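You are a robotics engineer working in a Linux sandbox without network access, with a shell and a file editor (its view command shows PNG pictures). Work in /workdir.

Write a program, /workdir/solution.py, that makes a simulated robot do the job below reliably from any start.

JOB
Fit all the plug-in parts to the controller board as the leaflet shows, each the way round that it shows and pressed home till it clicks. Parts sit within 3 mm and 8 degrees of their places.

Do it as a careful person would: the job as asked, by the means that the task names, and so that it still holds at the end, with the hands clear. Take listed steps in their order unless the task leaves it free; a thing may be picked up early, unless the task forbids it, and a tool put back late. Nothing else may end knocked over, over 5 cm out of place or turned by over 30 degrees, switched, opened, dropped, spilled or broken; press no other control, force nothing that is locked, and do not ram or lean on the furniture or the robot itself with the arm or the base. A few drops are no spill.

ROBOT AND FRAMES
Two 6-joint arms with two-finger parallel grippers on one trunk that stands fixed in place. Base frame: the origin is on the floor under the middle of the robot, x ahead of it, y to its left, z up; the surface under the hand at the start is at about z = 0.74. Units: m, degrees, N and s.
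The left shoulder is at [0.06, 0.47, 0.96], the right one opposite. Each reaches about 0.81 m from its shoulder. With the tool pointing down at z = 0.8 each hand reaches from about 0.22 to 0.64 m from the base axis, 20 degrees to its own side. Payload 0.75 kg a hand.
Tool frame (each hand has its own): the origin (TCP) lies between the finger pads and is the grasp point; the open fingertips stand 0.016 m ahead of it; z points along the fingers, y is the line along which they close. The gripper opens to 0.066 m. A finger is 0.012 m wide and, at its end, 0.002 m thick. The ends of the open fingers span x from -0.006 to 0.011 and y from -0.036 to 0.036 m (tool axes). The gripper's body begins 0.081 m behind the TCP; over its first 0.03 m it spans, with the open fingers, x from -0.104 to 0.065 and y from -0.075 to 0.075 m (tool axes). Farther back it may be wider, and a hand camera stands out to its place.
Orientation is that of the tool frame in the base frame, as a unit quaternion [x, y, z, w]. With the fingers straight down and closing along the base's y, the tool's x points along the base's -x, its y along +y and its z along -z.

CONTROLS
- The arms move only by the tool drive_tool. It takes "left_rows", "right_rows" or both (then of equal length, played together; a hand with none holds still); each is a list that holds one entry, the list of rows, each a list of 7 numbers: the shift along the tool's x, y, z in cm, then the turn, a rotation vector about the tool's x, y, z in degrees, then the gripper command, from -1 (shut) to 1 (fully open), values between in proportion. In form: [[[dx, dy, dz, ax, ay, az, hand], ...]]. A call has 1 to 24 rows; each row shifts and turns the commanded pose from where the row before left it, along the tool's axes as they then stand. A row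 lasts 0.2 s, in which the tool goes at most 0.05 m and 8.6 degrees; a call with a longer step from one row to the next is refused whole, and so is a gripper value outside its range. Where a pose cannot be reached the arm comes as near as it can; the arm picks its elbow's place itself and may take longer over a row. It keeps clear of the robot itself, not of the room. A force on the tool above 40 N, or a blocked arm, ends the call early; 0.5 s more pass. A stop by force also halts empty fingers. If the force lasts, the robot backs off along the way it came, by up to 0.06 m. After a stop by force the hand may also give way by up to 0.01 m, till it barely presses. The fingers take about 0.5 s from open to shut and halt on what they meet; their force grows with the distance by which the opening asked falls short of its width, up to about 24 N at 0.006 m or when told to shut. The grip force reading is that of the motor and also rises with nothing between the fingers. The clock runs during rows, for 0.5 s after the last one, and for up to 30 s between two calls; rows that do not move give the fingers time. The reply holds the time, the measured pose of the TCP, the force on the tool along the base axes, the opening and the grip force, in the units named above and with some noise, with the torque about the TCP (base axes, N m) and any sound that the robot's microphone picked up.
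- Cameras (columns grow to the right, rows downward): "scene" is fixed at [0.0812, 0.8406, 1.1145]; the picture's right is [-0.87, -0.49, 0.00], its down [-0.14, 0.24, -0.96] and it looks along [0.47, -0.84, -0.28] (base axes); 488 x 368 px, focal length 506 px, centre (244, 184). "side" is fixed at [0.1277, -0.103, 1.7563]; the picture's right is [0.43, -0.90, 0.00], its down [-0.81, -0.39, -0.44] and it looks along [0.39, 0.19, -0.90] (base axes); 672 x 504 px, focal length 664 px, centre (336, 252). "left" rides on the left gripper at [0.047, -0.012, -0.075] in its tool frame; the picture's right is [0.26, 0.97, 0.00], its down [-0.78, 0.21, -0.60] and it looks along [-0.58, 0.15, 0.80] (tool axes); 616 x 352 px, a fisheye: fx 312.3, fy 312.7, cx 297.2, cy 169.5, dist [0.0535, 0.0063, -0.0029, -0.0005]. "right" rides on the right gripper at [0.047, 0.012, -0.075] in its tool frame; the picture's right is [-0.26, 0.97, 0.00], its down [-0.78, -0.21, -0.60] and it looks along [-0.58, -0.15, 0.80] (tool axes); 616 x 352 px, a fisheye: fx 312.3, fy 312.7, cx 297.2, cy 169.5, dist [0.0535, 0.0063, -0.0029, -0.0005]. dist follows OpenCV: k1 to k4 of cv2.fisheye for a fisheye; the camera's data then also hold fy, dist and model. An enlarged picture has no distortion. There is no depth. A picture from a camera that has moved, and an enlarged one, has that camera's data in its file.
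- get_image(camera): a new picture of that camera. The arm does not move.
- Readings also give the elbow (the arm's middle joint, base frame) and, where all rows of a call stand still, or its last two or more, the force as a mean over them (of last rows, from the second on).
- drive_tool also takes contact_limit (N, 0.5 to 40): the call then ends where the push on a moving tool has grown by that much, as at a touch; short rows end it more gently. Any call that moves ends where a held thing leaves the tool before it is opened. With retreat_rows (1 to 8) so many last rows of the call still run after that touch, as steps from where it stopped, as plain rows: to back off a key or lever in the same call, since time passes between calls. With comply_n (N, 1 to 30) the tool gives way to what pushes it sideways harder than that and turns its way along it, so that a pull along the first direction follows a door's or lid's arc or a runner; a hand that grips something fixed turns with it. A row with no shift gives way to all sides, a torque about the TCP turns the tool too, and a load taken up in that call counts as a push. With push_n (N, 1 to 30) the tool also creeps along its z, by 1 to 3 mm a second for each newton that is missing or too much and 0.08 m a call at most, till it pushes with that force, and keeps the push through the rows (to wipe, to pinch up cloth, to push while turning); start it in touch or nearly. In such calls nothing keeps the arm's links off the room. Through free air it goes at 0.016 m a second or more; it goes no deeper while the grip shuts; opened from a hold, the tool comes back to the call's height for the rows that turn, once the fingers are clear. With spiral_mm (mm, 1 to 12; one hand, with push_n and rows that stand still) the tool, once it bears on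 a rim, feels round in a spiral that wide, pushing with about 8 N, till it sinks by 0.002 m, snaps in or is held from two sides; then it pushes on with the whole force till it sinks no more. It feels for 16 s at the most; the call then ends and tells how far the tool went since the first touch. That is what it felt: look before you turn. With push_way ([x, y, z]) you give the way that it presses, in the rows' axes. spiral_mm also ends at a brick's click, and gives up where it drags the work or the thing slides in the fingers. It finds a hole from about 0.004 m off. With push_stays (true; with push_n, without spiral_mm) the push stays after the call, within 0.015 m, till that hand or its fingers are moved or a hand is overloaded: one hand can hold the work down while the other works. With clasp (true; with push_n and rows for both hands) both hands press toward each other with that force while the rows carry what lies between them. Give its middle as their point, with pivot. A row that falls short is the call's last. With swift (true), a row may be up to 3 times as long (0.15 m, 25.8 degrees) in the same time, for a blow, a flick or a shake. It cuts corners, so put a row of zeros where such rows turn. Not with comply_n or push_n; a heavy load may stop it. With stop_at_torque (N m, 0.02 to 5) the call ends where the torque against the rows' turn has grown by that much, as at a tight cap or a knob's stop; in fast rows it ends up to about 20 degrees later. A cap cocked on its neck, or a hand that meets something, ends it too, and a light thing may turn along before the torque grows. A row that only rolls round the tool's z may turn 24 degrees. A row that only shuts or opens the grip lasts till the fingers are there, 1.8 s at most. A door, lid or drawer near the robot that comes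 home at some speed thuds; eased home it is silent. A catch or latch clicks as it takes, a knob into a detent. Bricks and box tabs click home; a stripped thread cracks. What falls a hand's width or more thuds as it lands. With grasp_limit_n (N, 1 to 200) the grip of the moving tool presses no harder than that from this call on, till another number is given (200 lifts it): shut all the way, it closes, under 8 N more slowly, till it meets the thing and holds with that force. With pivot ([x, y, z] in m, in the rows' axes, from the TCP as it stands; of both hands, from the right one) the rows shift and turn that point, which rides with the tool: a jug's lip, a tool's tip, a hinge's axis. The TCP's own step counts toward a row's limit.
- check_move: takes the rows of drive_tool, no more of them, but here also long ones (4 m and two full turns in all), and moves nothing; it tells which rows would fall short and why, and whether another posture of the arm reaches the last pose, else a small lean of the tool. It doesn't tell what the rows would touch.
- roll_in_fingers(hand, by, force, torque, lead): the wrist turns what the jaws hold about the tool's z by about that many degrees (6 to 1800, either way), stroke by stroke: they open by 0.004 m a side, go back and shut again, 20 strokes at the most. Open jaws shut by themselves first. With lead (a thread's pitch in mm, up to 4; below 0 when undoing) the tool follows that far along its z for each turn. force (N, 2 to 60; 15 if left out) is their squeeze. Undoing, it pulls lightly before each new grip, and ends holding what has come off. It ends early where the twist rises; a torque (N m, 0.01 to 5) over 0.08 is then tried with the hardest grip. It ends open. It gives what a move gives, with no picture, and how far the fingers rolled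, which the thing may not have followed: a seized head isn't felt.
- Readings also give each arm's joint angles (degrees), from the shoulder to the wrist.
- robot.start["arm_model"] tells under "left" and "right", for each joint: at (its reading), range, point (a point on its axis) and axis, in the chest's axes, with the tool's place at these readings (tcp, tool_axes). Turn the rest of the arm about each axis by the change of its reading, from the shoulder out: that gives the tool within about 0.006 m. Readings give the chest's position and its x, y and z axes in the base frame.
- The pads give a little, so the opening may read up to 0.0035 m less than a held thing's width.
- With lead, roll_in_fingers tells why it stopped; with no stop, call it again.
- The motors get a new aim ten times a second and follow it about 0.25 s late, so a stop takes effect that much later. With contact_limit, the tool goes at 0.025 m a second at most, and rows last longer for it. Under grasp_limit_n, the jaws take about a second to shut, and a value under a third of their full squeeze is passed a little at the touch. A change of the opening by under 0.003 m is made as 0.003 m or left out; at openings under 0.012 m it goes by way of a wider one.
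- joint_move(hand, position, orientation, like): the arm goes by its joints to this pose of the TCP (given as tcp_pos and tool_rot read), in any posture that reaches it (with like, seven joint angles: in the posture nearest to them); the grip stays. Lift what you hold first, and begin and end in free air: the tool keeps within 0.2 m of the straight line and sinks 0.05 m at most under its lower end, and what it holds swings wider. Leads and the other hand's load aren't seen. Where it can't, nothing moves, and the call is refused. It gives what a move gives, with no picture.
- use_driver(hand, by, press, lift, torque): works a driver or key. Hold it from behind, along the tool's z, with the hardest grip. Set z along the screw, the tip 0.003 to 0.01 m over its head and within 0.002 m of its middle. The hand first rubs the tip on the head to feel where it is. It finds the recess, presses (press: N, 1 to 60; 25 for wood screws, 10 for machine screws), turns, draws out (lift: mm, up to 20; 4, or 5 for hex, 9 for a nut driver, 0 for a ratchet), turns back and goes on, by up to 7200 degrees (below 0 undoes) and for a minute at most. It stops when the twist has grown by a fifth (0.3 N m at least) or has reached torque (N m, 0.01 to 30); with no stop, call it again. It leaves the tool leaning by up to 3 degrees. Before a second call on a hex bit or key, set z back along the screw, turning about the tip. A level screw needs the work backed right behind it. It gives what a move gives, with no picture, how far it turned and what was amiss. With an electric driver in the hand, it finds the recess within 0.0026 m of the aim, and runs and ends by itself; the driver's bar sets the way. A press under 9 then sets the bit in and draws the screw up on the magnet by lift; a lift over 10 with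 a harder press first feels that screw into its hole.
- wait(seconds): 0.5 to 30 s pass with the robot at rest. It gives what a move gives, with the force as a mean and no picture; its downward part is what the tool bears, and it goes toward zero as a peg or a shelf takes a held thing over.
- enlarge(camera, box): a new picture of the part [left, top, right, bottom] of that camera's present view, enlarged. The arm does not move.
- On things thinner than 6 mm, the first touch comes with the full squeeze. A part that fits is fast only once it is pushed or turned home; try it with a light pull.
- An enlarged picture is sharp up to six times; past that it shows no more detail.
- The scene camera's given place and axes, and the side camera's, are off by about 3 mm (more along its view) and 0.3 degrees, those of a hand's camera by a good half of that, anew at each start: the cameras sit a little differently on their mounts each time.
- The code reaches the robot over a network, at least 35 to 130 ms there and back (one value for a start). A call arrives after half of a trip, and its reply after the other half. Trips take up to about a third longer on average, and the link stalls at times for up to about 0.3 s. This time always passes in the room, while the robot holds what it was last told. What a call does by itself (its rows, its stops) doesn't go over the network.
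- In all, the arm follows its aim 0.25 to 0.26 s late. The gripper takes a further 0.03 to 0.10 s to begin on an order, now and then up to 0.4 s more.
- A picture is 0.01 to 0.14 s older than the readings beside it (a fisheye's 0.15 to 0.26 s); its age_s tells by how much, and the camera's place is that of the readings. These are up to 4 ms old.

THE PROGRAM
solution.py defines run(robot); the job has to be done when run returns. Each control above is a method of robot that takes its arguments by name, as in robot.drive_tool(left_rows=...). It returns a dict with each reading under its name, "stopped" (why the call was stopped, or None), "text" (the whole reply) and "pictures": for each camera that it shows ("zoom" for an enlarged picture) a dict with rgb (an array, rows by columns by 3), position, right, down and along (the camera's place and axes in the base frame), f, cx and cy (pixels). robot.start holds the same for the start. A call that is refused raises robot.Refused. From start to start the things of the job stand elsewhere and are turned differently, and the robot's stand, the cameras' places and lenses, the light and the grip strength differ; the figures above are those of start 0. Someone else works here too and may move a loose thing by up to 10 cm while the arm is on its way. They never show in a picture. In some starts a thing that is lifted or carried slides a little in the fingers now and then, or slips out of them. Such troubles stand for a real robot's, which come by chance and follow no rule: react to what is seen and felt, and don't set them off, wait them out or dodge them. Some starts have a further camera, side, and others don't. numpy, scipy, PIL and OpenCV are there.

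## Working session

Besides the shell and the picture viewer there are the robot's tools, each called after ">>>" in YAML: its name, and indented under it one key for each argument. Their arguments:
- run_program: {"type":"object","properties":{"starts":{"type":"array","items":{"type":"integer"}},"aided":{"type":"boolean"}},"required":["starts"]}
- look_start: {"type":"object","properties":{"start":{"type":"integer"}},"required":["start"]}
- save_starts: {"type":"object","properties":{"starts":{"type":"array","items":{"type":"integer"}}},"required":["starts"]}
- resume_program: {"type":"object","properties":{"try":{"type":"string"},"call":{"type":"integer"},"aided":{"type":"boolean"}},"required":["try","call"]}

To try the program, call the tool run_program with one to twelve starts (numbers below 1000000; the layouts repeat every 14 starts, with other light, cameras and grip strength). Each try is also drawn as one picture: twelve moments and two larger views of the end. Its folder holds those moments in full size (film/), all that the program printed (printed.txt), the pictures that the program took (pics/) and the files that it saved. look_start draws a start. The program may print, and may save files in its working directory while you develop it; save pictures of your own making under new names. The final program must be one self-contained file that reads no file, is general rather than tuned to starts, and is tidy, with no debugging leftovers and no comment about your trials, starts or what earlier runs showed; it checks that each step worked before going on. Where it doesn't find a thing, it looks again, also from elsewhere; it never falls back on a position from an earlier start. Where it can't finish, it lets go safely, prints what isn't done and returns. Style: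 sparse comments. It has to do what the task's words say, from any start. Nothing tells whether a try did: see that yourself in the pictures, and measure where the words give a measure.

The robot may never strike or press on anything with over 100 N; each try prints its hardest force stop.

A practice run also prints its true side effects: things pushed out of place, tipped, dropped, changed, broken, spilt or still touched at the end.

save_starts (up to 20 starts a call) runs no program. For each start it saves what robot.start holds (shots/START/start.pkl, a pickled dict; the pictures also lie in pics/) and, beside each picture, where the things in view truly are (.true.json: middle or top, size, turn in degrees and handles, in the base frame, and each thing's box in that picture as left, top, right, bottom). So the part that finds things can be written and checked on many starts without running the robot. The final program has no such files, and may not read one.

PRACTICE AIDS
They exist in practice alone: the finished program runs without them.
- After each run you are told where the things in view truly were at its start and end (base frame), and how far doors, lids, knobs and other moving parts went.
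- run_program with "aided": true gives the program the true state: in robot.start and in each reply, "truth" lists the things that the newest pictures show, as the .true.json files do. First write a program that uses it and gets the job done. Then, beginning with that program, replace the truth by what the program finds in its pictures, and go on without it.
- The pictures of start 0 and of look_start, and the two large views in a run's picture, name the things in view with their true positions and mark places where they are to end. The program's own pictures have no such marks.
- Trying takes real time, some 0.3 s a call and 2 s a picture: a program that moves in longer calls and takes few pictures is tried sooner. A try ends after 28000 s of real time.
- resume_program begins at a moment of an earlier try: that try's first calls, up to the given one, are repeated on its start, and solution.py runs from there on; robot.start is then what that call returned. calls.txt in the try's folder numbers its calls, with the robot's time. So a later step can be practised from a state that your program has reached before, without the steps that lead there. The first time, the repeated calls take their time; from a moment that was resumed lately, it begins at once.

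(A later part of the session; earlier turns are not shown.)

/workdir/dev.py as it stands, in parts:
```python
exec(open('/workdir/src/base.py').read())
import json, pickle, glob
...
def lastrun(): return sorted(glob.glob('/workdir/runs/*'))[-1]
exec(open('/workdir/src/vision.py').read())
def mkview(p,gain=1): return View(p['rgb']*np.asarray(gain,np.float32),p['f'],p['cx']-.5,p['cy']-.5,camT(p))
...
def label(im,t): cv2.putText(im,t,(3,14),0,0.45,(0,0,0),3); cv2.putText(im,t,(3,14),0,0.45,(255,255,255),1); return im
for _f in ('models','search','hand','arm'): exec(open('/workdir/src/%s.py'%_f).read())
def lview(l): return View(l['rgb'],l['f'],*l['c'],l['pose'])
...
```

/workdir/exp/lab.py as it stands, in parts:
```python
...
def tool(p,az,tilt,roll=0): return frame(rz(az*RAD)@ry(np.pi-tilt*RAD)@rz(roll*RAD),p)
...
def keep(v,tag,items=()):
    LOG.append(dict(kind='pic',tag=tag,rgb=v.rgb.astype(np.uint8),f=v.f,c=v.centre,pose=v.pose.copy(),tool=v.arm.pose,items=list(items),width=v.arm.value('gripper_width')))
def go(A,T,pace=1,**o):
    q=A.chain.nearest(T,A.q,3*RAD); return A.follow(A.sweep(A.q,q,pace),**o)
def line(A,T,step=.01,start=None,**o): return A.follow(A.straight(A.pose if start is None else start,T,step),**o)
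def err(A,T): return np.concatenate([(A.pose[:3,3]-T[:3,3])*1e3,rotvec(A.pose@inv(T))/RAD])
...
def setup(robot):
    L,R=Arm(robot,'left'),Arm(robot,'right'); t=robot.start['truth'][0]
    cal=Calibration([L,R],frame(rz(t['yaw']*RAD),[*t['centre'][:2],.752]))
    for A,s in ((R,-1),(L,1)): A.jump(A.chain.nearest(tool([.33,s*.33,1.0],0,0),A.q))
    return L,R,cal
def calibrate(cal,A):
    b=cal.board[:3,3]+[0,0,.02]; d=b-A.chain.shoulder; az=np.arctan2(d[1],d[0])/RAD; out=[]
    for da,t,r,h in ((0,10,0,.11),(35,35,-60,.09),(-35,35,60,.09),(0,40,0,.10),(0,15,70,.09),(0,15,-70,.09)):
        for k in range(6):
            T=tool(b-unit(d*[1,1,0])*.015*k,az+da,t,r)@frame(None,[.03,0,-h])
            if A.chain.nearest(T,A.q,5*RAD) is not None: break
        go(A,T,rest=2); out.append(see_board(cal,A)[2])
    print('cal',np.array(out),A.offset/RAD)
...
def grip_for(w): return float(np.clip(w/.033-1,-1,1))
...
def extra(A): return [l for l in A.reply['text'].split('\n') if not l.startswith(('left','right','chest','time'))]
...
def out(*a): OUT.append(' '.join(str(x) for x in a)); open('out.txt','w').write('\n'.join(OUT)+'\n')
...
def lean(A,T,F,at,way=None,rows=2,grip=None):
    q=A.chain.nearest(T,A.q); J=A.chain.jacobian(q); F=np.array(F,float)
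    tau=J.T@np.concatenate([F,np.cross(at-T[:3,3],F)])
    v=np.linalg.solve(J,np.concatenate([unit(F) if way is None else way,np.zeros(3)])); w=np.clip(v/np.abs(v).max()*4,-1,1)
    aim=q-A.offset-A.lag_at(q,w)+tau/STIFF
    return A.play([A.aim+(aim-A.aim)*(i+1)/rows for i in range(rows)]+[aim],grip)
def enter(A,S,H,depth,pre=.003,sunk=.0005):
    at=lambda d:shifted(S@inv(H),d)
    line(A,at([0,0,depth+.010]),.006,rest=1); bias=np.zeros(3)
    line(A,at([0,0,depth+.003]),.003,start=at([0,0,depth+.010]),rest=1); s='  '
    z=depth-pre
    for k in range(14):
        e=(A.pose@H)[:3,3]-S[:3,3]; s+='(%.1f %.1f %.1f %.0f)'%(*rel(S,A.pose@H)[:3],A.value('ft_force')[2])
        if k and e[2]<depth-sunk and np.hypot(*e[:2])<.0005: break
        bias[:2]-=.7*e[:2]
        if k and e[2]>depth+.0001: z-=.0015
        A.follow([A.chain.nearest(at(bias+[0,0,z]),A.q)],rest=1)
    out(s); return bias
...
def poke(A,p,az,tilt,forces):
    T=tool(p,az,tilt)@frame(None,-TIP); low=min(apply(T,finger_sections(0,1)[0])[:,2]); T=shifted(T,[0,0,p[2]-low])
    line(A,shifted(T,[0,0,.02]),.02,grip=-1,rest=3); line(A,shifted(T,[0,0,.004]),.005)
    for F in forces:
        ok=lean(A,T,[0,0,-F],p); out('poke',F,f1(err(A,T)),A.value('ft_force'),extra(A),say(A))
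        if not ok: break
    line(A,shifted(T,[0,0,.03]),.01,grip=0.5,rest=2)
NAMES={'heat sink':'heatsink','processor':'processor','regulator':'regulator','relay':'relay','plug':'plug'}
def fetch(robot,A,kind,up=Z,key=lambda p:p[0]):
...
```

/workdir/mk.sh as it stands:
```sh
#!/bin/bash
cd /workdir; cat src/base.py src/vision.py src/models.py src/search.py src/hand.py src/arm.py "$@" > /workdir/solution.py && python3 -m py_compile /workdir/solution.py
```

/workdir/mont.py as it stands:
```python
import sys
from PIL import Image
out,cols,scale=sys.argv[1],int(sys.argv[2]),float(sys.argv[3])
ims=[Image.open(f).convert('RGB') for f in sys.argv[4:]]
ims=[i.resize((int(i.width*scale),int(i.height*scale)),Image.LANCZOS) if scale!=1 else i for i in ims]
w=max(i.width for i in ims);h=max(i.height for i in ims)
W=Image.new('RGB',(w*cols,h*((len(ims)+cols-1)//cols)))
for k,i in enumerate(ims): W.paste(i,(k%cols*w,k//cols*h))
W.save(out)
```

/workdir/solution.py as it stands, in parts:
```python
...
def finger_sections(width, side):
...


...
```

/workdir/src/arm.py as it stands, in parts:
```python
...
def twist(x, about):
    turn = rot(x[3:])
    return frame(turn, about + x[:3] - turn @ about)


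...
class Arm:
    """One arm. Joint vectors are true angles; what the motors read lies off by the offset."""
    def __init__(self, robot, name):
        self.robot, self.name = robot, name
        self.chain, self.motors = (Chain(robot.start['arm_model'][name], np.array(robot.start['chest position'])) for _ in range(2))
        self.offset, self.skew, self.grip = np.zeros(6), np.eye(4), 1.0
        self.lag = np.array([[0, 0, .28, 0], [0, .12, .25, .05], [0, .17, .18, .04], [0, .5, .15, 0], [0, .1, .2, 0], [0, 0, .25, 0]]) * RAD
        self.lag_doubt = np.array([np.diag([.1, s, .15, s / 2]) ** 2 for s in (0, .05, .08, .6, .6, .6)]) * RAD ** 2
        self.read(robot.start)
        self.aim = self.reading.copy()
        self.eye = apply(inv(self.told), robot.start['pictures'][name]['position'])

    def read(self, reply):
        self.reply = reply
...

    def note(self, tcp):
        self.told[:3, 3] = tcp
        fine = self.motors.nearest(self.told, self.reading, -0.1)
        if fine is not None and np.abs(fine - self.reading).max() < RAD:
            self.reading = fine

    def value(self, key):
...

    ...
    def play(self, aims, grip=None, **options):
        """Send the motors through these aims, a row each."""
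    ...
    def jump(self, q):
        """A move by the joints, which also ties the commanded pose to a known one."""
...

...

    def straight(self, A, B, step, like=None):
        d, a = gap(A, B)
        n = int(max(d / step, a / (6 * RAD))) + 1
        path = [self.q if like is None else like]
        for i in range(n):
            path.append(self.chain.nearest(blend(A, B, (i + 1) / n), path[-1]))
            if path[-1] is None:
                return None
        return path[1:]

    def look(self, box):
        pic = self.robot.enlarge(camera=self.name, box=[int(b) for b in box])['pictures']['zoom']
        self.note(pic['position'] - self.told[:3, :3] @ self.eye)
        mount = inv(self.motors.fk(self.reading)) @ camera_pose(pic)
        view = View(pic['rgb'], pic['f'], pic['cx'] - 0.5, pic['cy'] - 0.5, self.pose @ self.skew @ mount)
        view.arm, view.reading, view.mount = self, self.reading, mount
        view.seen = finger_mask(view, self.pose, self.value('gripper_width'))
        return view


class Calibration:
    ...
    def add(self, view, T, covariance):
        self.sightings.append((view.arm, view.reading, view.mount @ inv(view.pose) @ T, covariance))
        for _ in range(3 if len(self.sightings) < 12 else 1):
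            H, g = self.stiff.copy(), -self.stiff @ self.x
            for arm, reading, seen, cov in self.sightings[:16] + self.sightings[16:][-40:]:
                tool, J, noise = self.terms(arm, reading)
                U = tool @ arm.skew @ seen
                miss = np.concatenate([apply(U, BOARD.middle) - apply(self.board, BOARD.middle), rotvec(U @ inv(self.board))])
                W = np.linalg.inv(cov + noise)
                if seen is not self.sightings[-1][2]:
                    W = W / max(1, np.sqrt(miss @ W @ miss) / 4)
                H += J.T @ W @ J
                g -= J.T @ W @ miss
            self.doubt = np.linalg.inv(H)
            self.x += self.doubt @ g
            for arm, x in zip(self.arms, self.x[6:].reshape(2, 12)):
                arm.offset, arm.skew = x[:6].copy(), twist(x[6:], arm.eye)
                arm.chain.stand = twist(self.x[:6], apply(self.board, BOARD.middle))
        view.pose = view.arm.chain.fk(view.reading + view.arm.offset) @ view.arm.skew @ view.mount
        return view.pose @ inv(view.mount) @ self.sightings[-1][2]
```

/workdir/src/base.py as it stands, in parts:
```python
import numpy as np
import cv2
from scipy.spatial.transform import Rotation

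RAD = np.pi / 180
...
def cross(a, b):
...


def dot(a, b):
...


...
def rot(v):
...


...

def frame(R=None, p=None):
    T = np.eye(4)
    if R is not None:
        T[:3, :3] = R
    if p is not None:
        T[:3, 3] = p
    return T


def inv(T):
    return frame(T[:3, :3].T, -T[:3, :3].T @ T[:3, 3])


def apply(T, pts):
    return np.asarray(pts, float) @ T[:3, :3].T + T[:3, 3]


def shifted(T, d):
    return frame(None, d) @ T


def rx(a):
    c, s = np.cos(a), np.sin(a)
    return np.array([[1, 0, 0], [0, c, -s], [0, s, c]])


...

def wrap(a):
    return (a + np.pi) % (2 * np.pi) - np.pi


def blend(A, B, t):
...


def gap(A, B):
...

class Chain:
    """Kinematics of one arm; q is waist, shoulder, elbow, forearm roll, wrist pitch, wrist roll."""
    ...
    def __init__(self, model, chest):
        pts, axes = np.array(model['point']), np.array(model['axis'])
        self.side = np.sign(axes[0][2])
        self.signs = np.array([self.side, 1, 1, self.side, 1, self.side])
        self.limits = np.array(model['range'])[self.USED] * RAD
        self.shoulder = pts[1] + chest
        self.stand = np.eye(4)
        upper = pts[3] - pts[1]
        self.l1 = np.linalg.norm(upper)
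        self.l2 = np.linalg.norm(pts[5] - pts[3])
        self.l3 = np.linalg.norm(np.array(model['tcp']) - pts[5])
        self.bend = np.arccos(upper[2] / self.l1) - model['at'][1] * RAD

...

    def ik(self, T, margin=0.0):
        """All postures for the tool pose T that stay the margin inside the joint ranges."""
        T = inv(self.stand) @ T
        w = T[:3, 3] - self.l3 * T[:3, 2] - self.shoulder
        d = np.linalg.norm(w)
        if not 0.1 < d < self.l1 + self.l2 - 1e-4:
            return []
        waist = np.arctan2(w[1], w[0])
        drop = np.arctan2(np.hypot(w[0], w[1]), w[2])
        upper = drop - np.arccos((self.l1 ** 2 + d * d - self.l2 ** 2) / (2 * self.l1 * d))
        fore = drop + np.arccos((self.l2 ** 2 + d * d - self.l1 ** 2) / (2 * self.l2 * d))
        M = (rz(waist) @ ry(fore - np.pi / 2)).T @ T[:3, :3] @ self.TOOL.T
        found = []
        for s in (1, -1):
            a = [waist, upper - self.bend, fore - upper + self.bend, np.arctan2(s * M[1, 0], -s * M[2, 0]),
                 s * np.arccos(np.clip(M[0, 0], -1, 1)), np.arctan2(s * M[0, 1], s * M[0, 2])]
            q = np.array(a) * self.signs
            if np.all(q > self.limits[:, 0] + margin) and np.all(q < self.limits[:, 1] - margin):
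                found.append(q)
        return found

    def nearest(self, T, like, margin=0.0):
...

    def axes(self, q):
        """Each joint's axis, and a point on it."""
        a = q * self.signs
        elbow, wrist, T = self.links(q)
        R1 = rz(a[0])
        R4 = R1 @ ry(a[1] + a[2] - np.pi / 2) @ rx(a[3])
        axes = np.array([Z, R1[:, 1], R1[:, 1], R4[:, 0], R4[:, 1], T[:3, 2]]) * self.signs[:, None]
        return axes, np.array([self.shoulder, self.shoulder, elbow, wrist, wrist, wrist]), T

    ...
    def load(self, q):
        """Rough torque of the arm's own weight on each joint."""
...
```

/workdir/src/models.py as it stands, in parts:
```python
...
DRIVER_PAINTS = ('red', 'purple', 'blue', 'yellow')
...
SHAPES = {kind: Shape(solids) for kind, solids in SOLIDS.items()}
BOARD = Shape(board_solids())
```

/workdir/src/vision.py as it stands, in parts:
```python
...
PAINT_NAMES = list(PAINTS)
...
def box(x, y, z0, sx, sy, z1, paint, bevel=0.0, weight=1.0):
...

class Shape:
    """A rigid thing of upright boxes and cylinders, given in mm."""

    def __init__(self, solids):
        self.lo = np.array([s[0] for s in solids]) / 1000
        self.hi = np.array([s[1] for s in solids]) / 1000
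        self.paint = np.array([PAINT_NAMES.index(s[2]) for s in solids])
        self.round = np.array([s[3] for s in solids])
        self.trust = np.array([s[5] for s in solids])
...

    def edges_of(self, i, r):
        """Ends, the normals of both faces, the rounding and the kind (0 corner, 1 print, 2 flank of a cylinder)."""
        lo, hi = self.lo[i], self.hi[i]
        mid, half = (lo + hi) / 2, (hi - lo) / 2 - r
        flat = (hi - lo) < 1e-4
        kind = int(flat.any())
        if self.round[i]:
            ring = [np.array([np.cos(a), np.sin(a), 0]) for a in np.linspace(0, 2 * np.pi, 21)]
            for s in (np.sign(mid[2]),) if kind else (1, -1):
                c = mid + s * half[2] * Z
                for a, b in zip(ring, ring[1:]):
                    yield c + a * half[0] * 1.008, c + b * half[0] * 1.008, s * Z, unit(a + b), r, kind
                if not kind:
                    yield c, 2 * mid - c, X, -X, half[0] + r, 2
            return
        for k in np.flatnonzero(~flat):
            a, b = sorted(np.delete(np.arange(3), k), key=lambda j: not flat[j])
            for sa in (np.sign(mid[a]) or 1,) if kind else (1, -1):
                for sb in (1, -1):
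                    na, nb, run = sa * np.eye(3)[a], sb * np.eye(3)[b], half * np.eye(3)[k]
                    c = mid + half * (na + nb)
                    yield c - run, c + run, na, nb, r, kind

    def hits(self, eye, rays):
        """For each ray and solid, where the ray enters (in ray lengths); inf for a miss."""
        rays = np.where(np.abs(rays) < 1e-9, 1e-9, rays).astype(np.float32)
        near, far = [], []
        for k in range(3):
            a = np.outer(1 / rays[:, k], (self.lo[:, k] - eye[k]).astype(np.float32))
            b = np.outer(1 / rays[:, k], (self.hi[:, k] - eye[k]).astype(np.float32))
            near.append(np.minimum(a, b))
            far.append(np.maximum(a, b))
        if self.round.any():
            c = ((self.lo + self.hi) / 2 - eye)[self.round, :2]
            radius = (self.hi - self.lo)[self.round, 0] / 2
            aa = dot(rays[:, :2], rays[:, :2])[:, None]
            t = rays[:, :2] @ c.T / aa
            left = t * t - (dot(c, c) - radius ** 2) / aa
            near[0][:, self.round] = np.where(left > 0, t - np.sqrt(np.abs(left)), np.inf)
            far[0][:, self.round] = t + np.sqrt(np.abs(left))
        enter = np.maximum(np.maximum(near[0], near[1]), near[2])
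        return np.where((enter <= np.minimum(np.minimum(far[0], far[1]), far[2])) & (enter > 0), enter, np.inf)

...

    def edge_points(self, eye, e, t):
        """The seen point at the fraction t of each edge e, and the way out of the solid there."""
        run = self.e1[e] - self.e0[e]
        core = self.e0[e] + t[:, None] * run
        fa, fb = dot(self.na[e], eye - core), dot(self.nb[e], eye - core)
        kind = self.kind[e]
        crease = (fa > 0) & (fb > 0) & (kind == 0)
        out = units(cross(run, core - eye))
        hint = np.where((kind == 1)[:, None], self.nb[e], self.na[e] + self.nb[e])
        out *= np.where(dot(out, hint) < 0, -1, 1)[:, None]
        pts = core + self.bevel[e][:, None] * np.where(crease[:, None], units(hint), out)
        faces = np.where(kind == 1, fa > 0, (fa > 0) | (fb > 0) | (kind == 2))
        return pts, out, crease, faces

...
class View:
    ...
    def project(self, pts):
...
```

```bash
cd /workdir && cp -r src tmp/src_v1 && python3 - <<'E'
s=open('src/base.py').read()
a=s.index('    def ik(self, T, margin=0.0):'); b=s.index('    def axes(self, q):')
s=s[:a]+'''    def solve(self, T):
        """Postures for one tool pose or a stack of them, and the strain of each (inf: out of reach)."""
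        T = inv(self.stand) @ T
        w = T[..., :3, 3] - self.l3 * T[..., :3, 2] - self.shoulder
        span = np.linalg.norm(w, axis=-1)
        d = np.clip(span, 0.1, self.l1 + self.l2 - 1e-5)
        waist = np.arctan2(w[..., 1], w[..., 0])
        drop = np.arctan2(np.hypot(w[..., 0], w[..., 1]), w[..., 2])
        upper = drop - np.arccos((self.l1 ** 2 + d * d - self.l2 ** 2) / (2 * self.l1 * d))
        fore = drop + np.arccos((self.l2 ** 2 + d * d - self.l1 ** 2) / (2 * self.l2 * d))
        M = np.swapaxes(rz(waist) @ ry(fore - np.pi / 2), -1, -2) @ T[..., :3, :3] @ self.TOOL.T
        q = np.stack([waist, upper - self.bend, fore - upper + self.bend, np.arctan2(M[..., 1, 0], -M[..., 2, 0]),
                      np.arccos(np.clip(M[..., 0, 0], -1, 1)), np.arctan2(M[..., 0, 1], M[..., 0, 2])], -1) * self.signs
        slack = np.minimum(q - self.limits[:, 0], self.limits[:, 1] - q).min(-1) / RAD
        stretch = 1 - (self.l1 + self.l2 - span) / 0.055
        strain = 2 * ramp(stretch) ** 3 + 2 * ramp(1 - slack / 16) ** 2 + 4 * ramp(1 - q[..., 4] / (35 * RAD)) ** 2
        return q, np.where((stretch < 0.955) & (span > 0.2) & (slack > 5) & (q[..., 4] > 14 * RAD), strain, np.inf)

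    def ik(self, T):
        return self.solve(T)[0]

'''+s[b:]
a=s.index('def rx(a):'); b=s.index('def wrap(a):')
s=s[:a]+'''def about(k, a):
    """Turns about the axis k, for one angle or an array of them."""
    R = np.zeros(np.shape(a) + (3, 3))
    i, j = (k + 1) % 3, (k + 2) % 3
    R[..., k, k], R[..., i, i], R[..., j, j], R[..., j, i], R[..., i, j] = 1, np.cos(a), np.cos(a), np.sin(a), -np.sin(a)
    return R


rx, ry, rz = (partial(about, k) for k in range(3))


def ramp(x):
    return np.clip(x, 0, 1)


def combinations(*values):
    return [g.ravel() for g in np.meshgrid(*values, indexing='ij')]


'''+s[b:]
a=s.index('def frame('); b=s.index('def shifted(')
s=s[:a]+'''def frame(R=None, p=None):
    R, p = np.eye(3) if R is None else R, np.zeros(3) if p is None else np.asarray(p)
    T = np.zeros(np.broadcast_shapes(R.shape[:-2], p.shape[:-1]) + (4, 4))
    T[..., :3, :3], T[..., :3, 3], T[..., 3, 3] = R, p, 1
    return T


def inv(T):
    R = np.swapaxes(T[..., :3, :3], -1, -2)
    return frame(R, -dot(R, T[..., None, :3, 3]))


def apply(T, pts):
    """Points through a pose; a stack of poses gives a stack of results."""
    pts = np.asarray(pts, float)
    return pts @ np.swapaxes(T[..., :3, :3], -1, -2) + (T[..., None, :3, 3] if pts.ndim > 1 else T[..., :3, 3])


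'''+s[b:]
s=s.replace('import numpy as np\nimport cv2\n','from functools import partial\n\nimport cv2\nimport numpy as np\n')
open('src/base.py','w').write(s)
E
cat > src/hand.py <<'E'


# ---------------------------------------------------------------- the hand's shape

TIP = np.array([0.0035, 0, 0.0162])
# sections of a finger (mm): z, x from, x to, inner face, outer face
FINGER = np.array([(-78, -24, 24, 8, 27), (-52, -27, 30.5, 5, 27), (-38, -21, 29, 4.5, 24), (-25, -16, 20, 3.7, 18.5),
                   (16.2, -1.3, 8.3, 0, 1.2)]) / 1000
# boxes of the left hand (mm): rail, camera and its bracket, spare mount and its bracket, wrist
BODY = np.array([(-24, 30, -76, 76, -104, -78), (41, 65, -24, 0, -93, -71), (25, 45, -17, -7, -92, -82),
                 (-106, -58, -24, 24, -140, -96), (-60, -22, -15, 15, -138, -100), (-25, 25, -27, 27, -215, -100)]) / 1000


def section(z):
    return [np.interp(z, FINGER[:, 0], FINGER[:, k]) for k in range(1, 5)]


def body_boxes(side):
    boxes = BODY.reshape(-1, 3, 2) * np.array([1, side, 1])[:, None]
    return boxes.min(2), boxes.max(2)


def finger_points(width):
    pts = []
    for t in (0, 2, 4, 7, 10, 14, 19, 25, 32, 40, 47, 54, 61, 68, 80):
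        z = TIP[2] - t / 1000
        x0, x1, y0, y1 = section(z)
        pts += [(x, y, z) for x in np.linspace(x0, x1, 4) for y in (y0, y1)] + [(x, (y0 + y1) / 2, z) for x in (x0, x1) if t > 9]
    pts = np.array(pts) + Y * width / 2
    return np.concatenate([pts, pts * [1, -1, 1]])


@cache
def body_points_of(side):
    pts = []
    for lo, hi in zip(*body_boxes(side)):
        grid = np.stack(combinations(*(np.linspace(a, b, int((b - a) / 0.013) + 2) for a, b in zip(lo, hi))), 1)
        rim = np.isclose(grid, lo) | np.isclose(grid, hi)
        pts.append(grid[(rim.sum(1) > 1) | np.isclose(grid[:, 2], hi[2])])
    return np.concatenate(pts)


def room_in_hand(pts, width, side):
    """Distance of the nearest of the points (tool axes) from the fingers and from the hand's body."""
    x, y, z = pts[..., 0], np.abs(pts[..., 1]) - width / 2, pts[..., 2]
    x0, x1, y0, y1 = section(z)
    finger = np.max([x0 - x, x - x1, y0 - y, y - y1, z - TIP[2], FINGER[0, 0] - z], 0)
    body = np.min([np.maximum(lo - pts, pts - hi).max(-1) for lo, hi in zip(*body_boxes(side))], 0)
    return finger.min(-1), body.min(-1)


def finger_shape(width):
    """The fingers as steps of boxes, to tell what they hide."""
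    solids = []
    for z0, z1 in pairwise(TIP[2] + 0.0005 - np.array([68, 54, 42, 33, 26, 20, 15, 11, 7, 3.5, 0]) / 1000):
        x0, x1, _, y1 = np.array(section(z0)) * 1000
        y0 = section(z1)[2] * 1000 - 0.2
        solids += [box((x0 + x1) / 2, s * (width * 500 + (y0 + y1) / 2), z0 * 1000, x1 - x0 + 1, y1 - y0, z1 * 1000, 'black', 0, 0)
                   for s in (1, -1)]
    return Solid(solids)


def finger_mask(view, tool, width):
    """Zero where the fingers stand in the picture."""
    mask = np.ones(view.rgb.shape[:2], np.uint8)
    for side in (1, -1):
        rings = [[(x, side * (width / 2 + y), z) for x in (x0, x1) for y in (y0, y1)] for z, x0, x1, y0, y1 in FINGER[1:]]
        for a, b in pairwise(view.project(apply(tool, rings))):
            cv2.fillConvexPoly(mask, cv2.convexHull(np.clip(np.concatenate([a, b]), -3e4, 3e4).astype(np.int32)), 0)
    return cv2.erode(mask, np.ones((21, 21), np.uint8))
E
python3 - <<'E'
s=open('/workdir/src/base.py').read()
s=s.replace('from functools import partial\n','from functools import cache, partial\nfrom itertools import pairwise\n')
open('/workdir/src/base.py','w').write(s)
s=open('/workdir/src/vision.py').read()
a=s.index('class Shape:'); b=s.index('    def edges_of'); c=s.index('    def hits('); d=s.index('    def edge_points')
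hits=s[c:d]
s=s[:a]+'''class Solid:
    """A rigid thing of upright boxes and cylinders, given in mm."""

    def __init__(self, solids):
        self.lo = np.array([s[0] for s in solids]) / 1000
        self.hi = np.array([s[1] for s in solids]) / 1000
        self.round = np.array([s[3] for s in solids])
        self.middle = (self.lo.min(0) + self.hi.max(0)) / 2
        self.size = self.hi.max(0) - self.lo.min(0)

    def corners(self, i):
        lo, hi = self.lo[i], self.hi[i]
        if not self.round[i]:
            return np.stack(combinations(*zip(lo, hi)), 1)
        a, z = combinations(np.arange(12) * 30 * RAD, (lo[2], hi[2]))
        return np.stack([np.cos(a), np.sin(a), 0 * a], 1) * (hi - lo) / 2 + (hi + lo) / 2 * (X + Y) + np.outer(z, Z)

'''+hits+'''
class Shape(Solid):
    """A solid with its paints and edges."""

    def __init__(self, solids):
        super().__init__(solids)
        self.paint = np.array([PAINT_NAMES.index(s[2]) for s in solids])
        self.trust = np.array([s[5] for s in solids])
        edges = [e + (i,) for i, s in enumerate(solids) for e in self.edges_of(i, s[4] / 1000)]
        self.e0, self.e1, self.na, self.nb, self.bevel, self.kind, self.solid = map(np.array, zip(*edges))
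        self.length = np.linalg.norm(self.e1 - self.e0, axis=1)
        self.hull = np.concatenate([self.corners(i) for i in range(len(solids))])

'''+s[b:c]+s[d:]
open('/workdir/src/vision.py','w').write(s)
E
python3 --version
cat > src/plan.py <<'E'


# ---------------------------------------------------------------- room for the hand

class Heights:
    """How high things stand over each mm of the table."""
    ORIGIN, CELLS = np.array([0.08, -0.7]), np.array([920, 1450])
    MARGINS = (0, 3, 7)

    def __init__(self, z=None):
        self.z = np.full(self.CELLS, TABLE, np.float32) if z is None else z.copy()
        self.grown = {0: self.z}

    def cells(self, pts):
        c = np.clip((pts[..., :2] - self.ORIGIN) * 1000 + 0.5, 0, self.CELLS - 1).astype(np.int32)
        return c[..., 0], c[..., 1]

    def add_block(self, outline, top):
        i, j = self.cells(outline)
        patch = self.z[i.min():i.max() + 1, j.min():j.max() + 1]
        mask = cv2.fillConvexPoly(np.zeros(patch.shape, np.uint8), cv2.convexHull(np.stack([j - j.min(), i - i.min()], 1)), 1)
        np.maximum(patch, mask * np.float32(top), out=patch)

    def add_shape(self, shape, T):
        for i in np.flatnonzero(np.sort(shape.hi - shape.lo)[:, 0] > 5e-4):
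            pts = apply(T, shape.corners(i))
            self.add_block(pts, pts[:, 2].max())

    def at(self, pts, margin=0):
        if margin not in self.grown:
            self.grown[margin] = cv2.dilate(self.z, np.ones((2 * margin + 1,) * 2, np.uint8))
        return self.grown[margin][self.cells(pts)]

    def room(self, pts, margin=0):
        return (pts[..., 2] - self.at(pts, margin)).min(-1)

    def squeeze(self, tools, width, side):
        """A cost for how tight each tool pose is (inf: it touches)."""
        fingers, body = apply(tools, finger_points(width)), apply(tools, body_points_of(side))
        near, wide = self.room(fingers), self.room(body, 4)
        cost = 0.5 * ramp(1 - near / 0.002) + 0.6 * ramp(-self.room(fingers, 2) / 0.002) + 0.2 * ramp(-self.room(fingers, 4) / 0.002)
        cost += 1.2 * ramp(1 - self.room(body, 8) / 0.012)
        return np.where((near > 0.0003) & (wide > 0.002), cost, np.inf)


# ---------------------------------------------------------------- grasps

def pinches(sx, sy, z0, z1, corner_cost):
    """Ways to pinch a block: direction, width, half the length and the heights of what is touched, cost."""
    slant = np.arctan2(sy, sx)
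    ways = [(0, sx, sy / 2, z0, z1, 0), (np.pi / 2, sy, sx / 2, z0, z1, 0)]
    return ways + [(a, np.hypot(sx, sy) - 0.4, 0.5, z0, z1, corner_cost) for a in (slant, -slant)]


PINCHES = {
    'driver': pinches(23, 30, 9.5, 11.1, 2.0), 'processor': pinches(51.7, 23, 9.5, 11.1, 2.5), 'regulator': pinches(23, 25, 9.5, 11.1, 2.0),
    'heat sink': pinches(14, 14, 3, 16.7, 1.2), 'relay': pinches(22, 16, 8, 28, 1.2), 'plug': pinches(22, 12, 8, 20, 1.2),
    'fuse': pinches(19, 5, 7.7, 18.5, 1.5), 'knob': [(a * RAD, 18, 0.5, 1, 15, 0) for a in range(0, 180, 15)],
}


def family(kind):
    return kind if kind in PINCHES else kind.split()[-1]


def bite(tools, way):
    """How much of the touched face lies well between the pads, for tool poses in the part's axes."""
    angle, _, half, z0, z1, _ = way
    along, z = combinations(np.linspace(-half, half, int(2 * half) + 1), np.linspace(z0, z1, int(z1 - z0) + 2))
    pts = apply(inv(tools), (np.outer(along, rz(angle)[:, 1]) + np.outer(z, Z)) / 1000)
    x0, x1, _, _ = section(pts[..., 2])
    depth = TIP[2] - pts[..., 2]
    edge = np.min([depth, pts[..., 0] - x0, x1 - pts[..., 0]], 0)
    return (ramp(edge / 0.003 + 0.15) * ramp((0.017 - depth) / 0.01)).mean(-1)


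class Grasps:
    """All the tool poses, in a part's axes, that hold it."""

    def __init__(self, ways):
        self.ways, self.fullest = ways, []
        tools, way_of, costs = [], [], []
        for k, way in enumerate(ways):
            flip, lean, depth = combinations((0, np.pi), np.arange(0, 360, 5) * RAD, np.arange(-6, 8, 1.5) / 1000)
            T = frame(rz(way[0] - np.pi / 2) @ ry(np.pi - lean) @ rz(flip), Z * (way[3] + way[4]) / 2000) @ \
                frame(None, np.outer(depth, Z) - TIP)
            share = bite(T, way)
            self.fullest.append(share.max())
            good = share > 0.12 * share.max()
            tools.append(T[good])
            way_of += [k] * good.sum()
            costs.append(self.weakness(T[good], k))
        self.tools, self.way, self.cost = np.concatenate(tools), np.array(way_of), np.concatenate(costs)
        self.width = np.array([w[1] / 1000 for w in ways])[self.way]

    def weakness(self, tools, k):
        return self.ways[k][5] + 2.5 * ramp(1 - bite(tools, self.ways[k]) / (0.75 * self.fullest[k])) ** 2

    def way_of(self, tool):
        return int(np.argmax([abs(tool[:3, 1] @ rz(w[0])[:, 0]) for w in self.ways]))


@cache
def grasps_of(kind):
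    return Grasps(PINCHES[family(kind)])


def opened(width):
    return np.clip(width + 0.008, 0.014, 0.066)


def pose_costs(arm, tools, widths, heights):
    """For each tool pose, the cost of reaching it from above with the jaws that far open."""
    tilt = np.arccos(np.clip(-tools[:, 2, 2], -1, 1)) / RAD
    cost = np.where(tilt < 66, (tilt / 55) ** 2, np.inf)
    ok = np.isfinite(cost)
    cost[ok] += arm.chain.solve(tools[ok])[1] + 0.2 * arm.chain.solve(shifted(tools[ok], 0.03 * Z))[1]
    for width in np.unique(widths):
        some = np.flatnonzero(np.isfinite(cost) & (widths == width))
        for k in range(0, len(some), 400):
            cost[some[k:k + 400]] += heights.squeeze(tools[some[k:k + 400]], width, arm.chain.side)
    return cost
E
cat >> src/models.py <<'E'
MAT_TOP, TABLE = 0.752, 0.74


class Place:
    """Where a part goes: its pose on the board (mm), how deep it goes in, and the point to press it home by."""

    def __init__(self, kind, x, y, z, depth, top, turns=(0,), under=None):
        self.kind, self.depth, self.top, self.under = kind, depth / 1000, np.array(top) / 1000, under
        self.seats = frame(rz(np.array(turns) * RAD), np.array([x, y, z]) / 1000)
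        self.filled = self.done = False


def leaflet_steps():
    either = (0, 180)
    drivers = [Place(paint + ' driver', -80 + 40 * k, 6, 24.05, 6, (0, -0.5, 13.6)) for k, paint in enumerate(DRIVER_PAINTS)]
    return [drivers,
            [Place('heat sink', -80 + 40 * k, 3.95, 35.85, 1.8, (0, 0, 16.7), either, drivers[k]) for k in range(4)],
            [Place('processor', -66, -43, 24.05, 6, (1.5, 0, 12.3))],
            [Place('regulator', -2, -43, 24.05, 6, (0, -2, 17.4))],
            [Place(paint + ' fuse', 84, y, 24.5, 7, (0, 0, 19.2), either) for paint, y in (('red', 50), ('blue', 10))],
            [Place('relay', 84, -43, 25.5, 7, (0, 0, 29), either)],
            [Place('plug', -80 + 40 * k, 53, 24.5, 7, (0, 0, 21)) for k in range(4)],
            [Place('knob', 42, -43, 30.6, 10, (0, 0, 15.8))]]
E
sed -i "s/('models','search','hand','arm')/('models','search','hand','arm','plan')/" dev.py
cat > tmp/reach.py <<'E'
exec(open('dev.py').read())
import time
s=pickle.load(open('shots/0/start.pkl','rb'))
class FA: pass
arms=[]
for h in ('left','right'):
    a=FA(); a.name=h; a.chain=Chain(s['arm_model'][h],np.array(s['chest position'])); arms.append(a)
print({k:len(grasps_of(k).tools) for k in PINCHES})
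for name,(x,y,yaw) in {0:(.559,.03,-90),4:(.576,.007,-176),5:(.522,.015,18),6:(.503,.009,148),8:(.537,.021,133),9:(.576,.049,-178),11:(.577,.017,3),12:(.55,-.009,173)}.items():
    B=frame(rz(yaw*RAD),[x,y,.752]); base=Heights(); base.add_block(np.array([[.41,-.335],[.69,-.335],[.69,.395],[.41,.395]]),.752)
    for k in range(0,200,2): base.add_block(np.array([[.718+k/1e3,-.19],[1,-.19],[1,.245],[.718+k/1e3,.245]]),.745+k*.0019)
    base.add_shape(BOARD,B); o=[]; t=time.time()
    for step in leaflet_steps():
        for p in step:
            Hh=Heights(base.z); g=grasps_of(p.kind); best=[]
            for a in arms:
                c=np.min([pose_costs(a,B@S@g.tools,opened(g.width)-.003,Hh) for S in p.seats],0)+g.cost; i=c.argmin()
                best.append((c[i],a.name[0],g.way[i],np.arccos(-g.tools[i,2,2])/RAD))
            b=min(best); o.append('%s:%s%d/%.0f/%.1f'%(p.kind[:2],b[1],b[2],b[3],b[0]))
            base.add_shape(SHAPES[p.kind],B@p.seats[0])
    print(name,' '.join(o),'%.0fs'%(time.time()-t))
E
python3 tmp/reach.py
```

```text
Python 3.13.15
{'driver': 4000, 'processor': 4000, 'regulator': 4000, 'heat sink': 4696, 'relay': 5108, 'plug': 4552, 'fuse': 4360, 'knob': 12720}
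0 re:l0/20/0.2 pu:l0/35/0.6 bl:l0/45/1.0 ye:r0/50/1.8 he:l0/20/0.1 he:l0/30/0.3 he:l0/45/0.9 he:r0/50/1.5 pr:l0/10/0.1 re:l1/35/0.4 re:r0/45/1.5 bl:r0/35/0.6 re:r0/20/0.2 pl:l0/35/0.4 pl:l0/45/1.1 pl:l3/40/3.3 pl:r2/40/3.1 kn:r4/25/0.3 1s
4 re:l0/0/inf pu:l2/45/3.9 bl:r1/55/2.5 ye:r1/45/0.9 he:l0/0/inf he:l2/45/2.9 he:l2/40/2.0 he:r1/45/0.9 pr:l2/50/4.2 re:l1/40/1.0 re:r1/15/0.1 bl:r1/30/0.3 re:l0/15/0.1 pl:l0/0/inf pl:r1/50/2.0 pl:r1/40/0.7 pl:r1/30/0.3 kn:l4/20/0.1 1s
5 re:r1/15/0.1 pu:l0/20/0.2 bl:l0/25/0.4 ye:l0/35/0.6 he:r1/15/0.1 he:l0/20/0.1 he:l0/25/0.3 he:l0/35/0.4 pr:r1/10/0.1 re:r1/25/0.3 re:l0/30/0.4 bl:l0/45/0.9 re:r1/55/1.9 pl:l0/5/0.0 pl:l0/10/0.0 pl:l0/15/0.1 pl:l0/20/0.2 kn:r7/35/0.6 1s
6 re:r0/35/0.6 pu:l1/35/0.5 bl:l1/25/0.2 ye:l1/15/0.1 he:r0/30/0.4 he:r0/30/0.3 he:l1/25/0.2 he:l1/15/0.1 pr:l1/40/0.9 re:l1/20/0.2 re:l1/5/0.0 bl:l1/5/0.0 re:l0/0/0.0 pl:r0/20/0.1 pl:r0/15/0.1 pl:r0/15/0.1 pl:r0/10/0.1 kn:l4/10/0.0 1s
8 re:r0/35/0.7 pu:r0/35/0.7 bl:l1/30/0.3 ye:l1/15/0.1 he:r0/35/0.5 he:r0/35/0.4 he:l1/30/0.3 he:l1/15/0.1 pr:l1/45/2.2 re:l1/30/0.3 re:l1/5/0.0 bl:l1/5/0.0 re:l1/10/0.0 pl:r0/20/0.2 pl:r0/20/0.2 pl:r0/20/0.2 pl:l1/15/0.1 kn:l8/15/0.1 1s
9 re:l2/45/4.5 pu:l2/40/3.0 bl:l1/45/1.0 ye:l1/35/0.4 he:l2/45/3.1 he:l2/40/2.0 he:l1/45/0.9 he:l1/30/0.4 pr:l1/45/1.8 re:l1/30/0.4 re:l0/30/0.4 bl:l0/20/0.1 re:l1/5/0.0 pl:l0/0/inf pl:r3/55/3.5 pl:r3/40/2.1 pl:r1/45/0.9 kn:l2/15/0.1 1s
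11 re:l0/25/0.4 pu:l0/40/0.8 bl:l1/50/2.0 ye:l2/40/3.4 he:l0/25/0.2 he:l0/40/0.7 he:l2/35/1.7 he:l2/40/2.6 pr:r0/35/0.4 re:r1/50/1.3 re:l0/0/inf bl:l0/0/inf re:l0/0/inf pl:l0/15/0.1 pl:l1/25/0.2 pl:l1/35/0.5 pl:l1/45/1.2 kn:r9/45/1.5 1s
12 re:r3/45/3.8 pu:r3/35/2.8 bl:r0/45/1.0 ye:r0/35/0.6 he:r3/45/2.9 he:r3/40/2.0 he:r0/45/0.8 he:r0/30/0.3 pr:l0/0/inf re:l1/35/0.5 re:r0/10/0.0 bl:r0/20/0.1 re:l1/10/0.1 pl:r3/40/1.9 pl:r1/40/0.9 pl:r0/30/0.3 pl:r0/15/0.1 kn:l5/20/0.1 1s
```

```bash
cd /workdir && python3 - <<'E'
s=open('src/arm.py').read()
s=s.replace("""        fine = self.motors.nearest(self.told, self.reading, -0.1)
        if fine is not None and np.abs""","""        fine = self.motors.ik(self.told)
        if np.abs""")
a=s.index('    def straight('); b=s.index('    def look(')
s=s[:a]+'''    def straight(self, A, B, step):
        d, a = gap(A, B)
        n = int(max(d / step, a / (6 * RAD))) + 1
        return [self.chain.ik(blend(A, B, (i + 1) / n)) for i in range(n)]

'''+s[b:]
s=s.replace("""        view.seen = finger_mask(view, self.pose, self.value('gripper_width'))
""","")
open('src/arm.py','w').write(s)
s=open('exp/lab.py').read()
import re
s=s.replace("A.chain.nearest(T,A.q,5*RAD) is not None","np.isfinite(A.chain.solve(T)[1])").replace("A.chain.nearest(T,A.q,3*RAD)","A.chain.ik(T)").replace("A.chain.nearest(T,A.q)","A.chain.ik(T)")
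s=s.replace("A.chain.nearest(tool([.33,s*.33,1.0],0,0),A.q)","A.chain.ik(tool([.33,s*.33,1.0],0,0))").replace("A.chain.nearest(at(bias+[0,0,z]),A.q)","A.chain.ik(at(bias+[0,0,z]))").replace("finger_sections(0,1)[0]","finger_points(0)")
s=s.replace("NAMES={'heat sink':'heatsink',","NAMES={'heat sink':'heat',")
open('exp/lab.py','w').write(s)
E
sed -i 's#src/arm.py "$@"#src/arm.py src/plan.py "$@"#' mk.sh
cat > exp/e13.py <<'E'
def main(robot):
    L,R=Arm(robot,'left'),Arm(robot,'right'); A=L
    R.jump(R.chain.ik(tool([.3,-.4,1.0],0,0)))
    q=np.array([10,55,45,0,-10,0])*RAD; A.jump(q)
    for sh in (60,64,66,68,70,71,72,74,76):
        q=np.array([10,sh,30,0,-10+0,0])*RAD; q[4]=15*RAD
        A.play([q]*4); out(sh,A.value('joint angles'),A.value('tcp_pos'),A.value('ft_force'),extra(A))
    A.jump(A.chain.ik(tool([.33,.33,1.0],0,0)))
    # hands meeting
    P=np.array([.33,0,.9])
    def side(s,back,roll): return frame(np.stack([rot(Y*roll)@Z,np.cross(-s*Y,rot(Y*roll)@Z),-s*Y],1),P+s*Y*back)@frame(None,-TIP)
    for A,s,roll in ((L,1,np.pi),(R,-1,-np.pi/2)):
        T=side(s,.04,roll); out(A.name,A.chain.solve(T)[1],A.chain.ik(T)/RAD); A.grip=grip_for(.03); A.jump(A.chain.ik(T))
    line(L,side(1,-.002,np.pi),.01,rest=2); out(err(L,side(1,-.002,np.pi)),extra(L))
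    for b in (.02,.01,0,-.005,-.01):
        T=side(-1,b,-np.pi/2); line(R,T,.01,rest=2); out(b,err(R,T),R.value('ft_force'),extra(R))
    keep(R.look((157,0,437,280)),'r'); robot.enlarge(camera='scene',box=[150,120,450,346])
E
./mk.sh exp/lab.py exp/e13.py
```

```text
(no output)
```

>>> run_program:
  starts: [4]
  aided: true

```text
start 4: the program ran to its end; ended at 34 s after 22 calls; force stops 0; side effects: none; picture: runs/022_start4/film.png
truly, at the start (base frame, m): controller board middle [0.576, 0.007, 0.772], turned -176.0 degrees; red driver module middle [0.64, 0.38, 0.759], turned 158.0 degrees; heat sink middle [0.594, 0.297, 0.76], turned 157.0 degrees; green terminal plug middle [0.448, 0.317, 0.758], turned 68.0 degrees; purple driver module middle [0.52, 0.34, 0.759], turned -111.0 degrees; heat sink middle [0.546, 0.255, 0.76], turned -127.0 degrees; green terminal plug middle [0.438, 0.147, 0.758], turned 21.0 degrees; blue driver module middle [0.637, 0.22, 0.759], turned 26.0 degrees; heat sink middle [0.515, 0.232, 0.76], turned 167.0 degrees; green terminal plug middle [0.482, 0.18, 0.758], turned 71.0 degrees; yellow driver module middle [0.674, 0.149, 0.759], turned -16.0 degrees; heat sink middle [0.613, 0.174, 0.76], turned -108.0 degrees; green terminal plug middle [0.437, -0.122, 0.758], turned -148.0 degrees; teal processor module middle [0.605, -0.141, 0.759], turned 18.0 degrees; white regulator module middle [0.52, -0.26, 0.761], turned 121.0 degrees; orange relay middle [0.526, -0.131, 0.76], turned 158.0 degrees
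truly, at the end (base frame, m): controller board middle [0.576, 0.007, 0.772], turned -176.0 degrees; red driver module middle [0.64, 0.38, 0.759], turned 158.0 degrees; heat sink middle [0.594, 0.297, 0.76], turned 157.0 degrees; green terminal plug middle [0.448, 0.317, 0.758], turned 68.0 degrees; purple driver module middle [0.52, 0.34, 0.759], turned -111.0 degrees; heat sink middle [0.546, 0.255, 0.76], turned -127.0 degrees; green terminal plug middle [0.438, 0.147, 0.758], turned 21.0 degrees; blue driver module middle [0.637, 0.22, 0.759], turned 26.0 degrees; heat sink middle [0.515, 0.232, 0.76], turned 167.0 degrees; green terminal plug middle [0.482, 0.18, 0.758], turned 71.0 degrees; yellow driver module middle [0.674, 0.149, 0.759], turned -16.0 degrees; heat sink middle [0.613, 0.174, 0.76], turned -108.0 degrees; green terminal plug middle [0.437, -0.122, 0.758], turned -148.0 degrees; teal processor module middle [0.605, -0.141, 0.759], turned 18.0 degrees; white regulator module middle [0.52, -0.26, 0.761], turned 121.0 degrees; orange relay middle [0.526, -0.131, 0.76], turned 158.0 degrees
```

```bash
cd /workdir && R=$(ls -d runs/* | tail -1); cut -c1-330 $R/out.txt; python3 mont.py tmp/a.png 2 1 $R/pics/*zoom.png
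```

```text
60 [10.1, 61.2, 0.0, 30.2, 0.9, 15.5, -1.1] [0.8303, 0.3318, 0.9862] [-8.9, 1.2, -0.4] []
64 [10.1, 64.5, 0.0, 30.9, 0.0, 15.0, 0.3] [0.8304, 0.333, 0.9377] [1.7, -1.1, 1.3] []
66 [10.1, 67.2, 0.0, 30.5, 0.3, 15.5, -0.1] [0.8283, 0.3329, 0.9026] [-10.1, 1.0, 1.4] []
68 [10.1, 69.7, 0.0, 29.8, 0.3, 15.6, -0.2] [0.8267, 0.3333, 0.8743] [-9.5, 1.8, 1.3] []
70 [10.1, 70.6, 0.0, 31.7, 0.5, 14.4, -0.6] [0.8223, 0.3338, 0.8498] [-7.7, 0.8, 1.6] []
71 [10.1, 70.6, 0.0, 31.7, 0.6, 14.4, -0.7] [0.8223, 0.3339, 0.8498] [-4.3, 0.3, 1.4] []
72 [10.1, 70.6, 0.0, 33.0, 0.0, 13.6, 0.1] [0.8198, 0.3351, 0.8409] [0.1, -0.9, 0.9] []
74 [10.1, 70.6, 0.0, 33.1, 0.1, 13.6, 0.0] [0.8198, 0.3351, 0.8406] [0.2, 0.2, 1.9] []
76 [10.1, 70.7, 0.0, 35.9, 0.1, 12.1, -0.2] [0.8138, 0.3363, 0.822] [3.4, -1.3, -0.2] []
left 0.005791841266132692 [  38.41   34.11  120.81  125.68   74.73 -159.86]
right 0.0 [ 38.04  34.97 120.06 125.34  74.92 -69.86]
[-0.4   0.4  -3.    0.31 -0.09  0.22] []
0.02 [-0.5  -0.1  -2.5  -0.31  0.08  0.14] [-1.9, -1.3, 1.1] []
0.01 [ 0.1  -0.4   0.1  -0.41  0.1   0.03] [-3.3, -1.4, 2.3] []
0 [ 0.2  -0.5  -0.1  -0.01  0.12 -0.05] [-2.3, -2.0, 2.7] []
-0.005 [-0.3  -0.6  -0.2  -0.16  0.21 -0.09] [-2.4, -2.0, 1.8] []
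-0.01 [-0.1   0.   -0.5  -0.18  0.16  0.01] [-2.0, -3.1, 1.3] []
```

View /workdir/tmp/a.png

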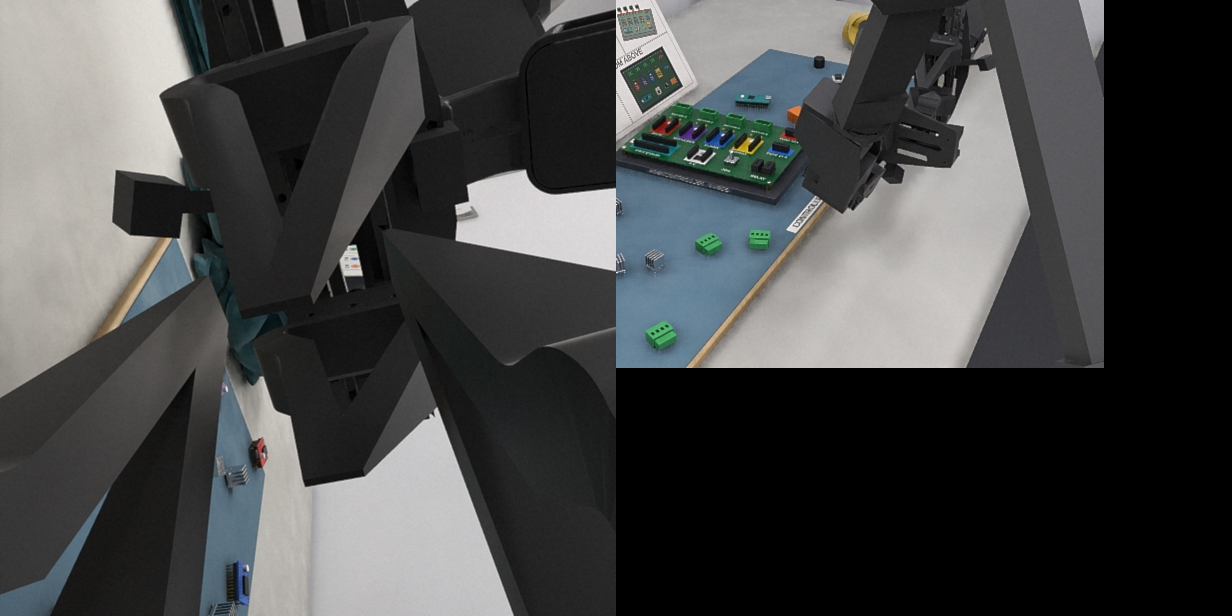

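```bash
cd /workdir
python3 - <<'E'
s=open('src/base.py').read()
a=s.index('        slack = np.minimum(q - self'); b=s.index('    def ik(self, T):')
s=s[:a]+'''        slack = np.minimum(q - self.offset - self.limits[:, 0], self.limits[:, 1] - q + self.offset) / RAD
        others = np.delete(slack, 1, -1).min(-1)
        stretch = 1 - (self.l1 + self.l2 - span) / 0.055
        strain = 2 * ramp(stretch) ** 3 + 3 * ramp(1 - slack[..., 1] / 9) ** 2 + 2 * ramp(1 - others / 16) ** 2 + \\
            3 * ramp(1 - q[..., 4] / (32 * RAD)) ** 2
        ok = (stretch < 0.955) & (span > 0.2) & (others > 5) & (slack[..., 1] > 0) & (q[..., 4] > 9 * RAD)
        return q, np.where(ok, strain, np.inf)

'''+s[b:]
s=s.replace("        self.stand = np.eye(4)\n","        self.stand, self.offset = np.eye(4), np.zeros(6)\n")
open('src/base.py','w').write(s)
s=open('src/arm.py').read()
s=s.replace("self.offset, self.skew, self.grip = np.zeros(6), np.eye(4), 1.0","self.offset, self.skew, self.grip = self.chain.offset, np.eye(4), 1.0")
s=s.replace("arm.offset, arm.skew = x[:6].copy(), twist(x[6:], arm.eye)","arm.offset[:], arm.skew = x[:6], twist(x[6:], arm.eye)")
open('src/arm.py','w').write(s)
s=open('src/plan.py').read()
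s=s.replace("""            flip, lean, depth = combinations((0, np.pi), np.arange(0, 360, 5) * RAD, np.arange(-6, 8, 1.5) / 1000)
""","""            shifts = (0,) if way[2] < 9 else np.array([0, -1, 1]) * (way[2] - 6) / 1000
            flip, lean, depth, aside = combinations((0, np.pi), np.arange(0, 360, 4) * RAD, np.arange(-6, 8, 1.5) / 1000, shifts)
""").replace("""            T = frame(rz(way[0] - np.pi / 2) @ ry(np.pi - lean) @ rz(flip), Z * (way[3] + way[4]) / 2000) @ \\
                frame(None, np.outer(depth, Z) - TIP)
""","""            T = frame(rz(way[0] - np.pi / 2), Z * (way[3] + way[4]) / 2000) @ frame(ry(np.pi - lean) @ rz(flip), np.outer(aside, X)) @ \\
                frame(None, np.outer(depth, Z) - TIP)
""").replace("""        return self.ways[k][5] + 2.5 * ramp(1 - bite(tools, self.ways[k]) / (0.75 * self.fullest[k])) ** 2
""","""        way = self.ways[k]
        off_centre = np.abs(apply(tools, TIP - 0.003 * Z) @ rz(way[0])[:, 1])
        return way[5] + 2.5 * ramp(1 - bite(tools, way) / (0.7 * self.fullest[k])) ** 2 + 1.5 * ramp((off_centre - 0.002) / 0.015)
""")
open('src/plan.py','w').write(s)
E
sed -i "s/o.append('%s:%s%d\/%.0f\/%.1f'%(p.kind\[:2\],b\[1\],b\[2\],b\[3\],b\[0\]))/o.append('%s:%s%d\/%.0f\/%.1f\/%.0f'%(p.kind[:2],b[1],b[2],b[3],b[0],b[4])) if b[0]>1.7 else 0/; s/np.arccos(-g.tools\[i,2,2\])\/RAD))/np.arccos(-g.tools[i,2,2])\/RAD,min((a.chain.solve(B@S@g.tools[i]) for S in p.seats),key=lambda r:r[1])[0][1]\/RAD))/" tmp/reach.py; python3 tmp/reach.py
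```

```text
{'driver': 10328, 'processor': 10328, 'regulator': 10328, 'heat sink': 5872, 'relay': 9860, 'plug': 8816, 'fuse': 8552, 'knob': 15888}
0 pl:l3/36/2.8/63 pl:r2/40/2.5/63 2s
4 re:l2/52/7.4/70 pu:l2/44/3.3/63 bl:r1/52/1.8/65 he:l2/56/4.7/66 he:l2/44/2.2/62 pr:l2/48/3.6/63 pl:l0/0/inf/75 2s
5  2s
6  3s
8  2s
9 re:l2/48/3.6/63 pu:l2/40/2.6/59 he:l2/48/2.5/62 pl:l0/0/inf/75 pl:r3/56/2.9/65 pl:r1/52/1.8/65 2s
11 ye:l2/40/2.9/62 he:l2/40/2.1/61 re:l1/56/5.5/69 bl:l0/0/inf/75 re:r3/64/5.7/69 1s
12 re:r3/44/3.0/62 pu:r3/36/2.5/59 he:r3/44/2.2/62 he:r3/40/1.8/57 pr:l1/44/2.8/63 pl:r3/36/1.7/59 2s
```

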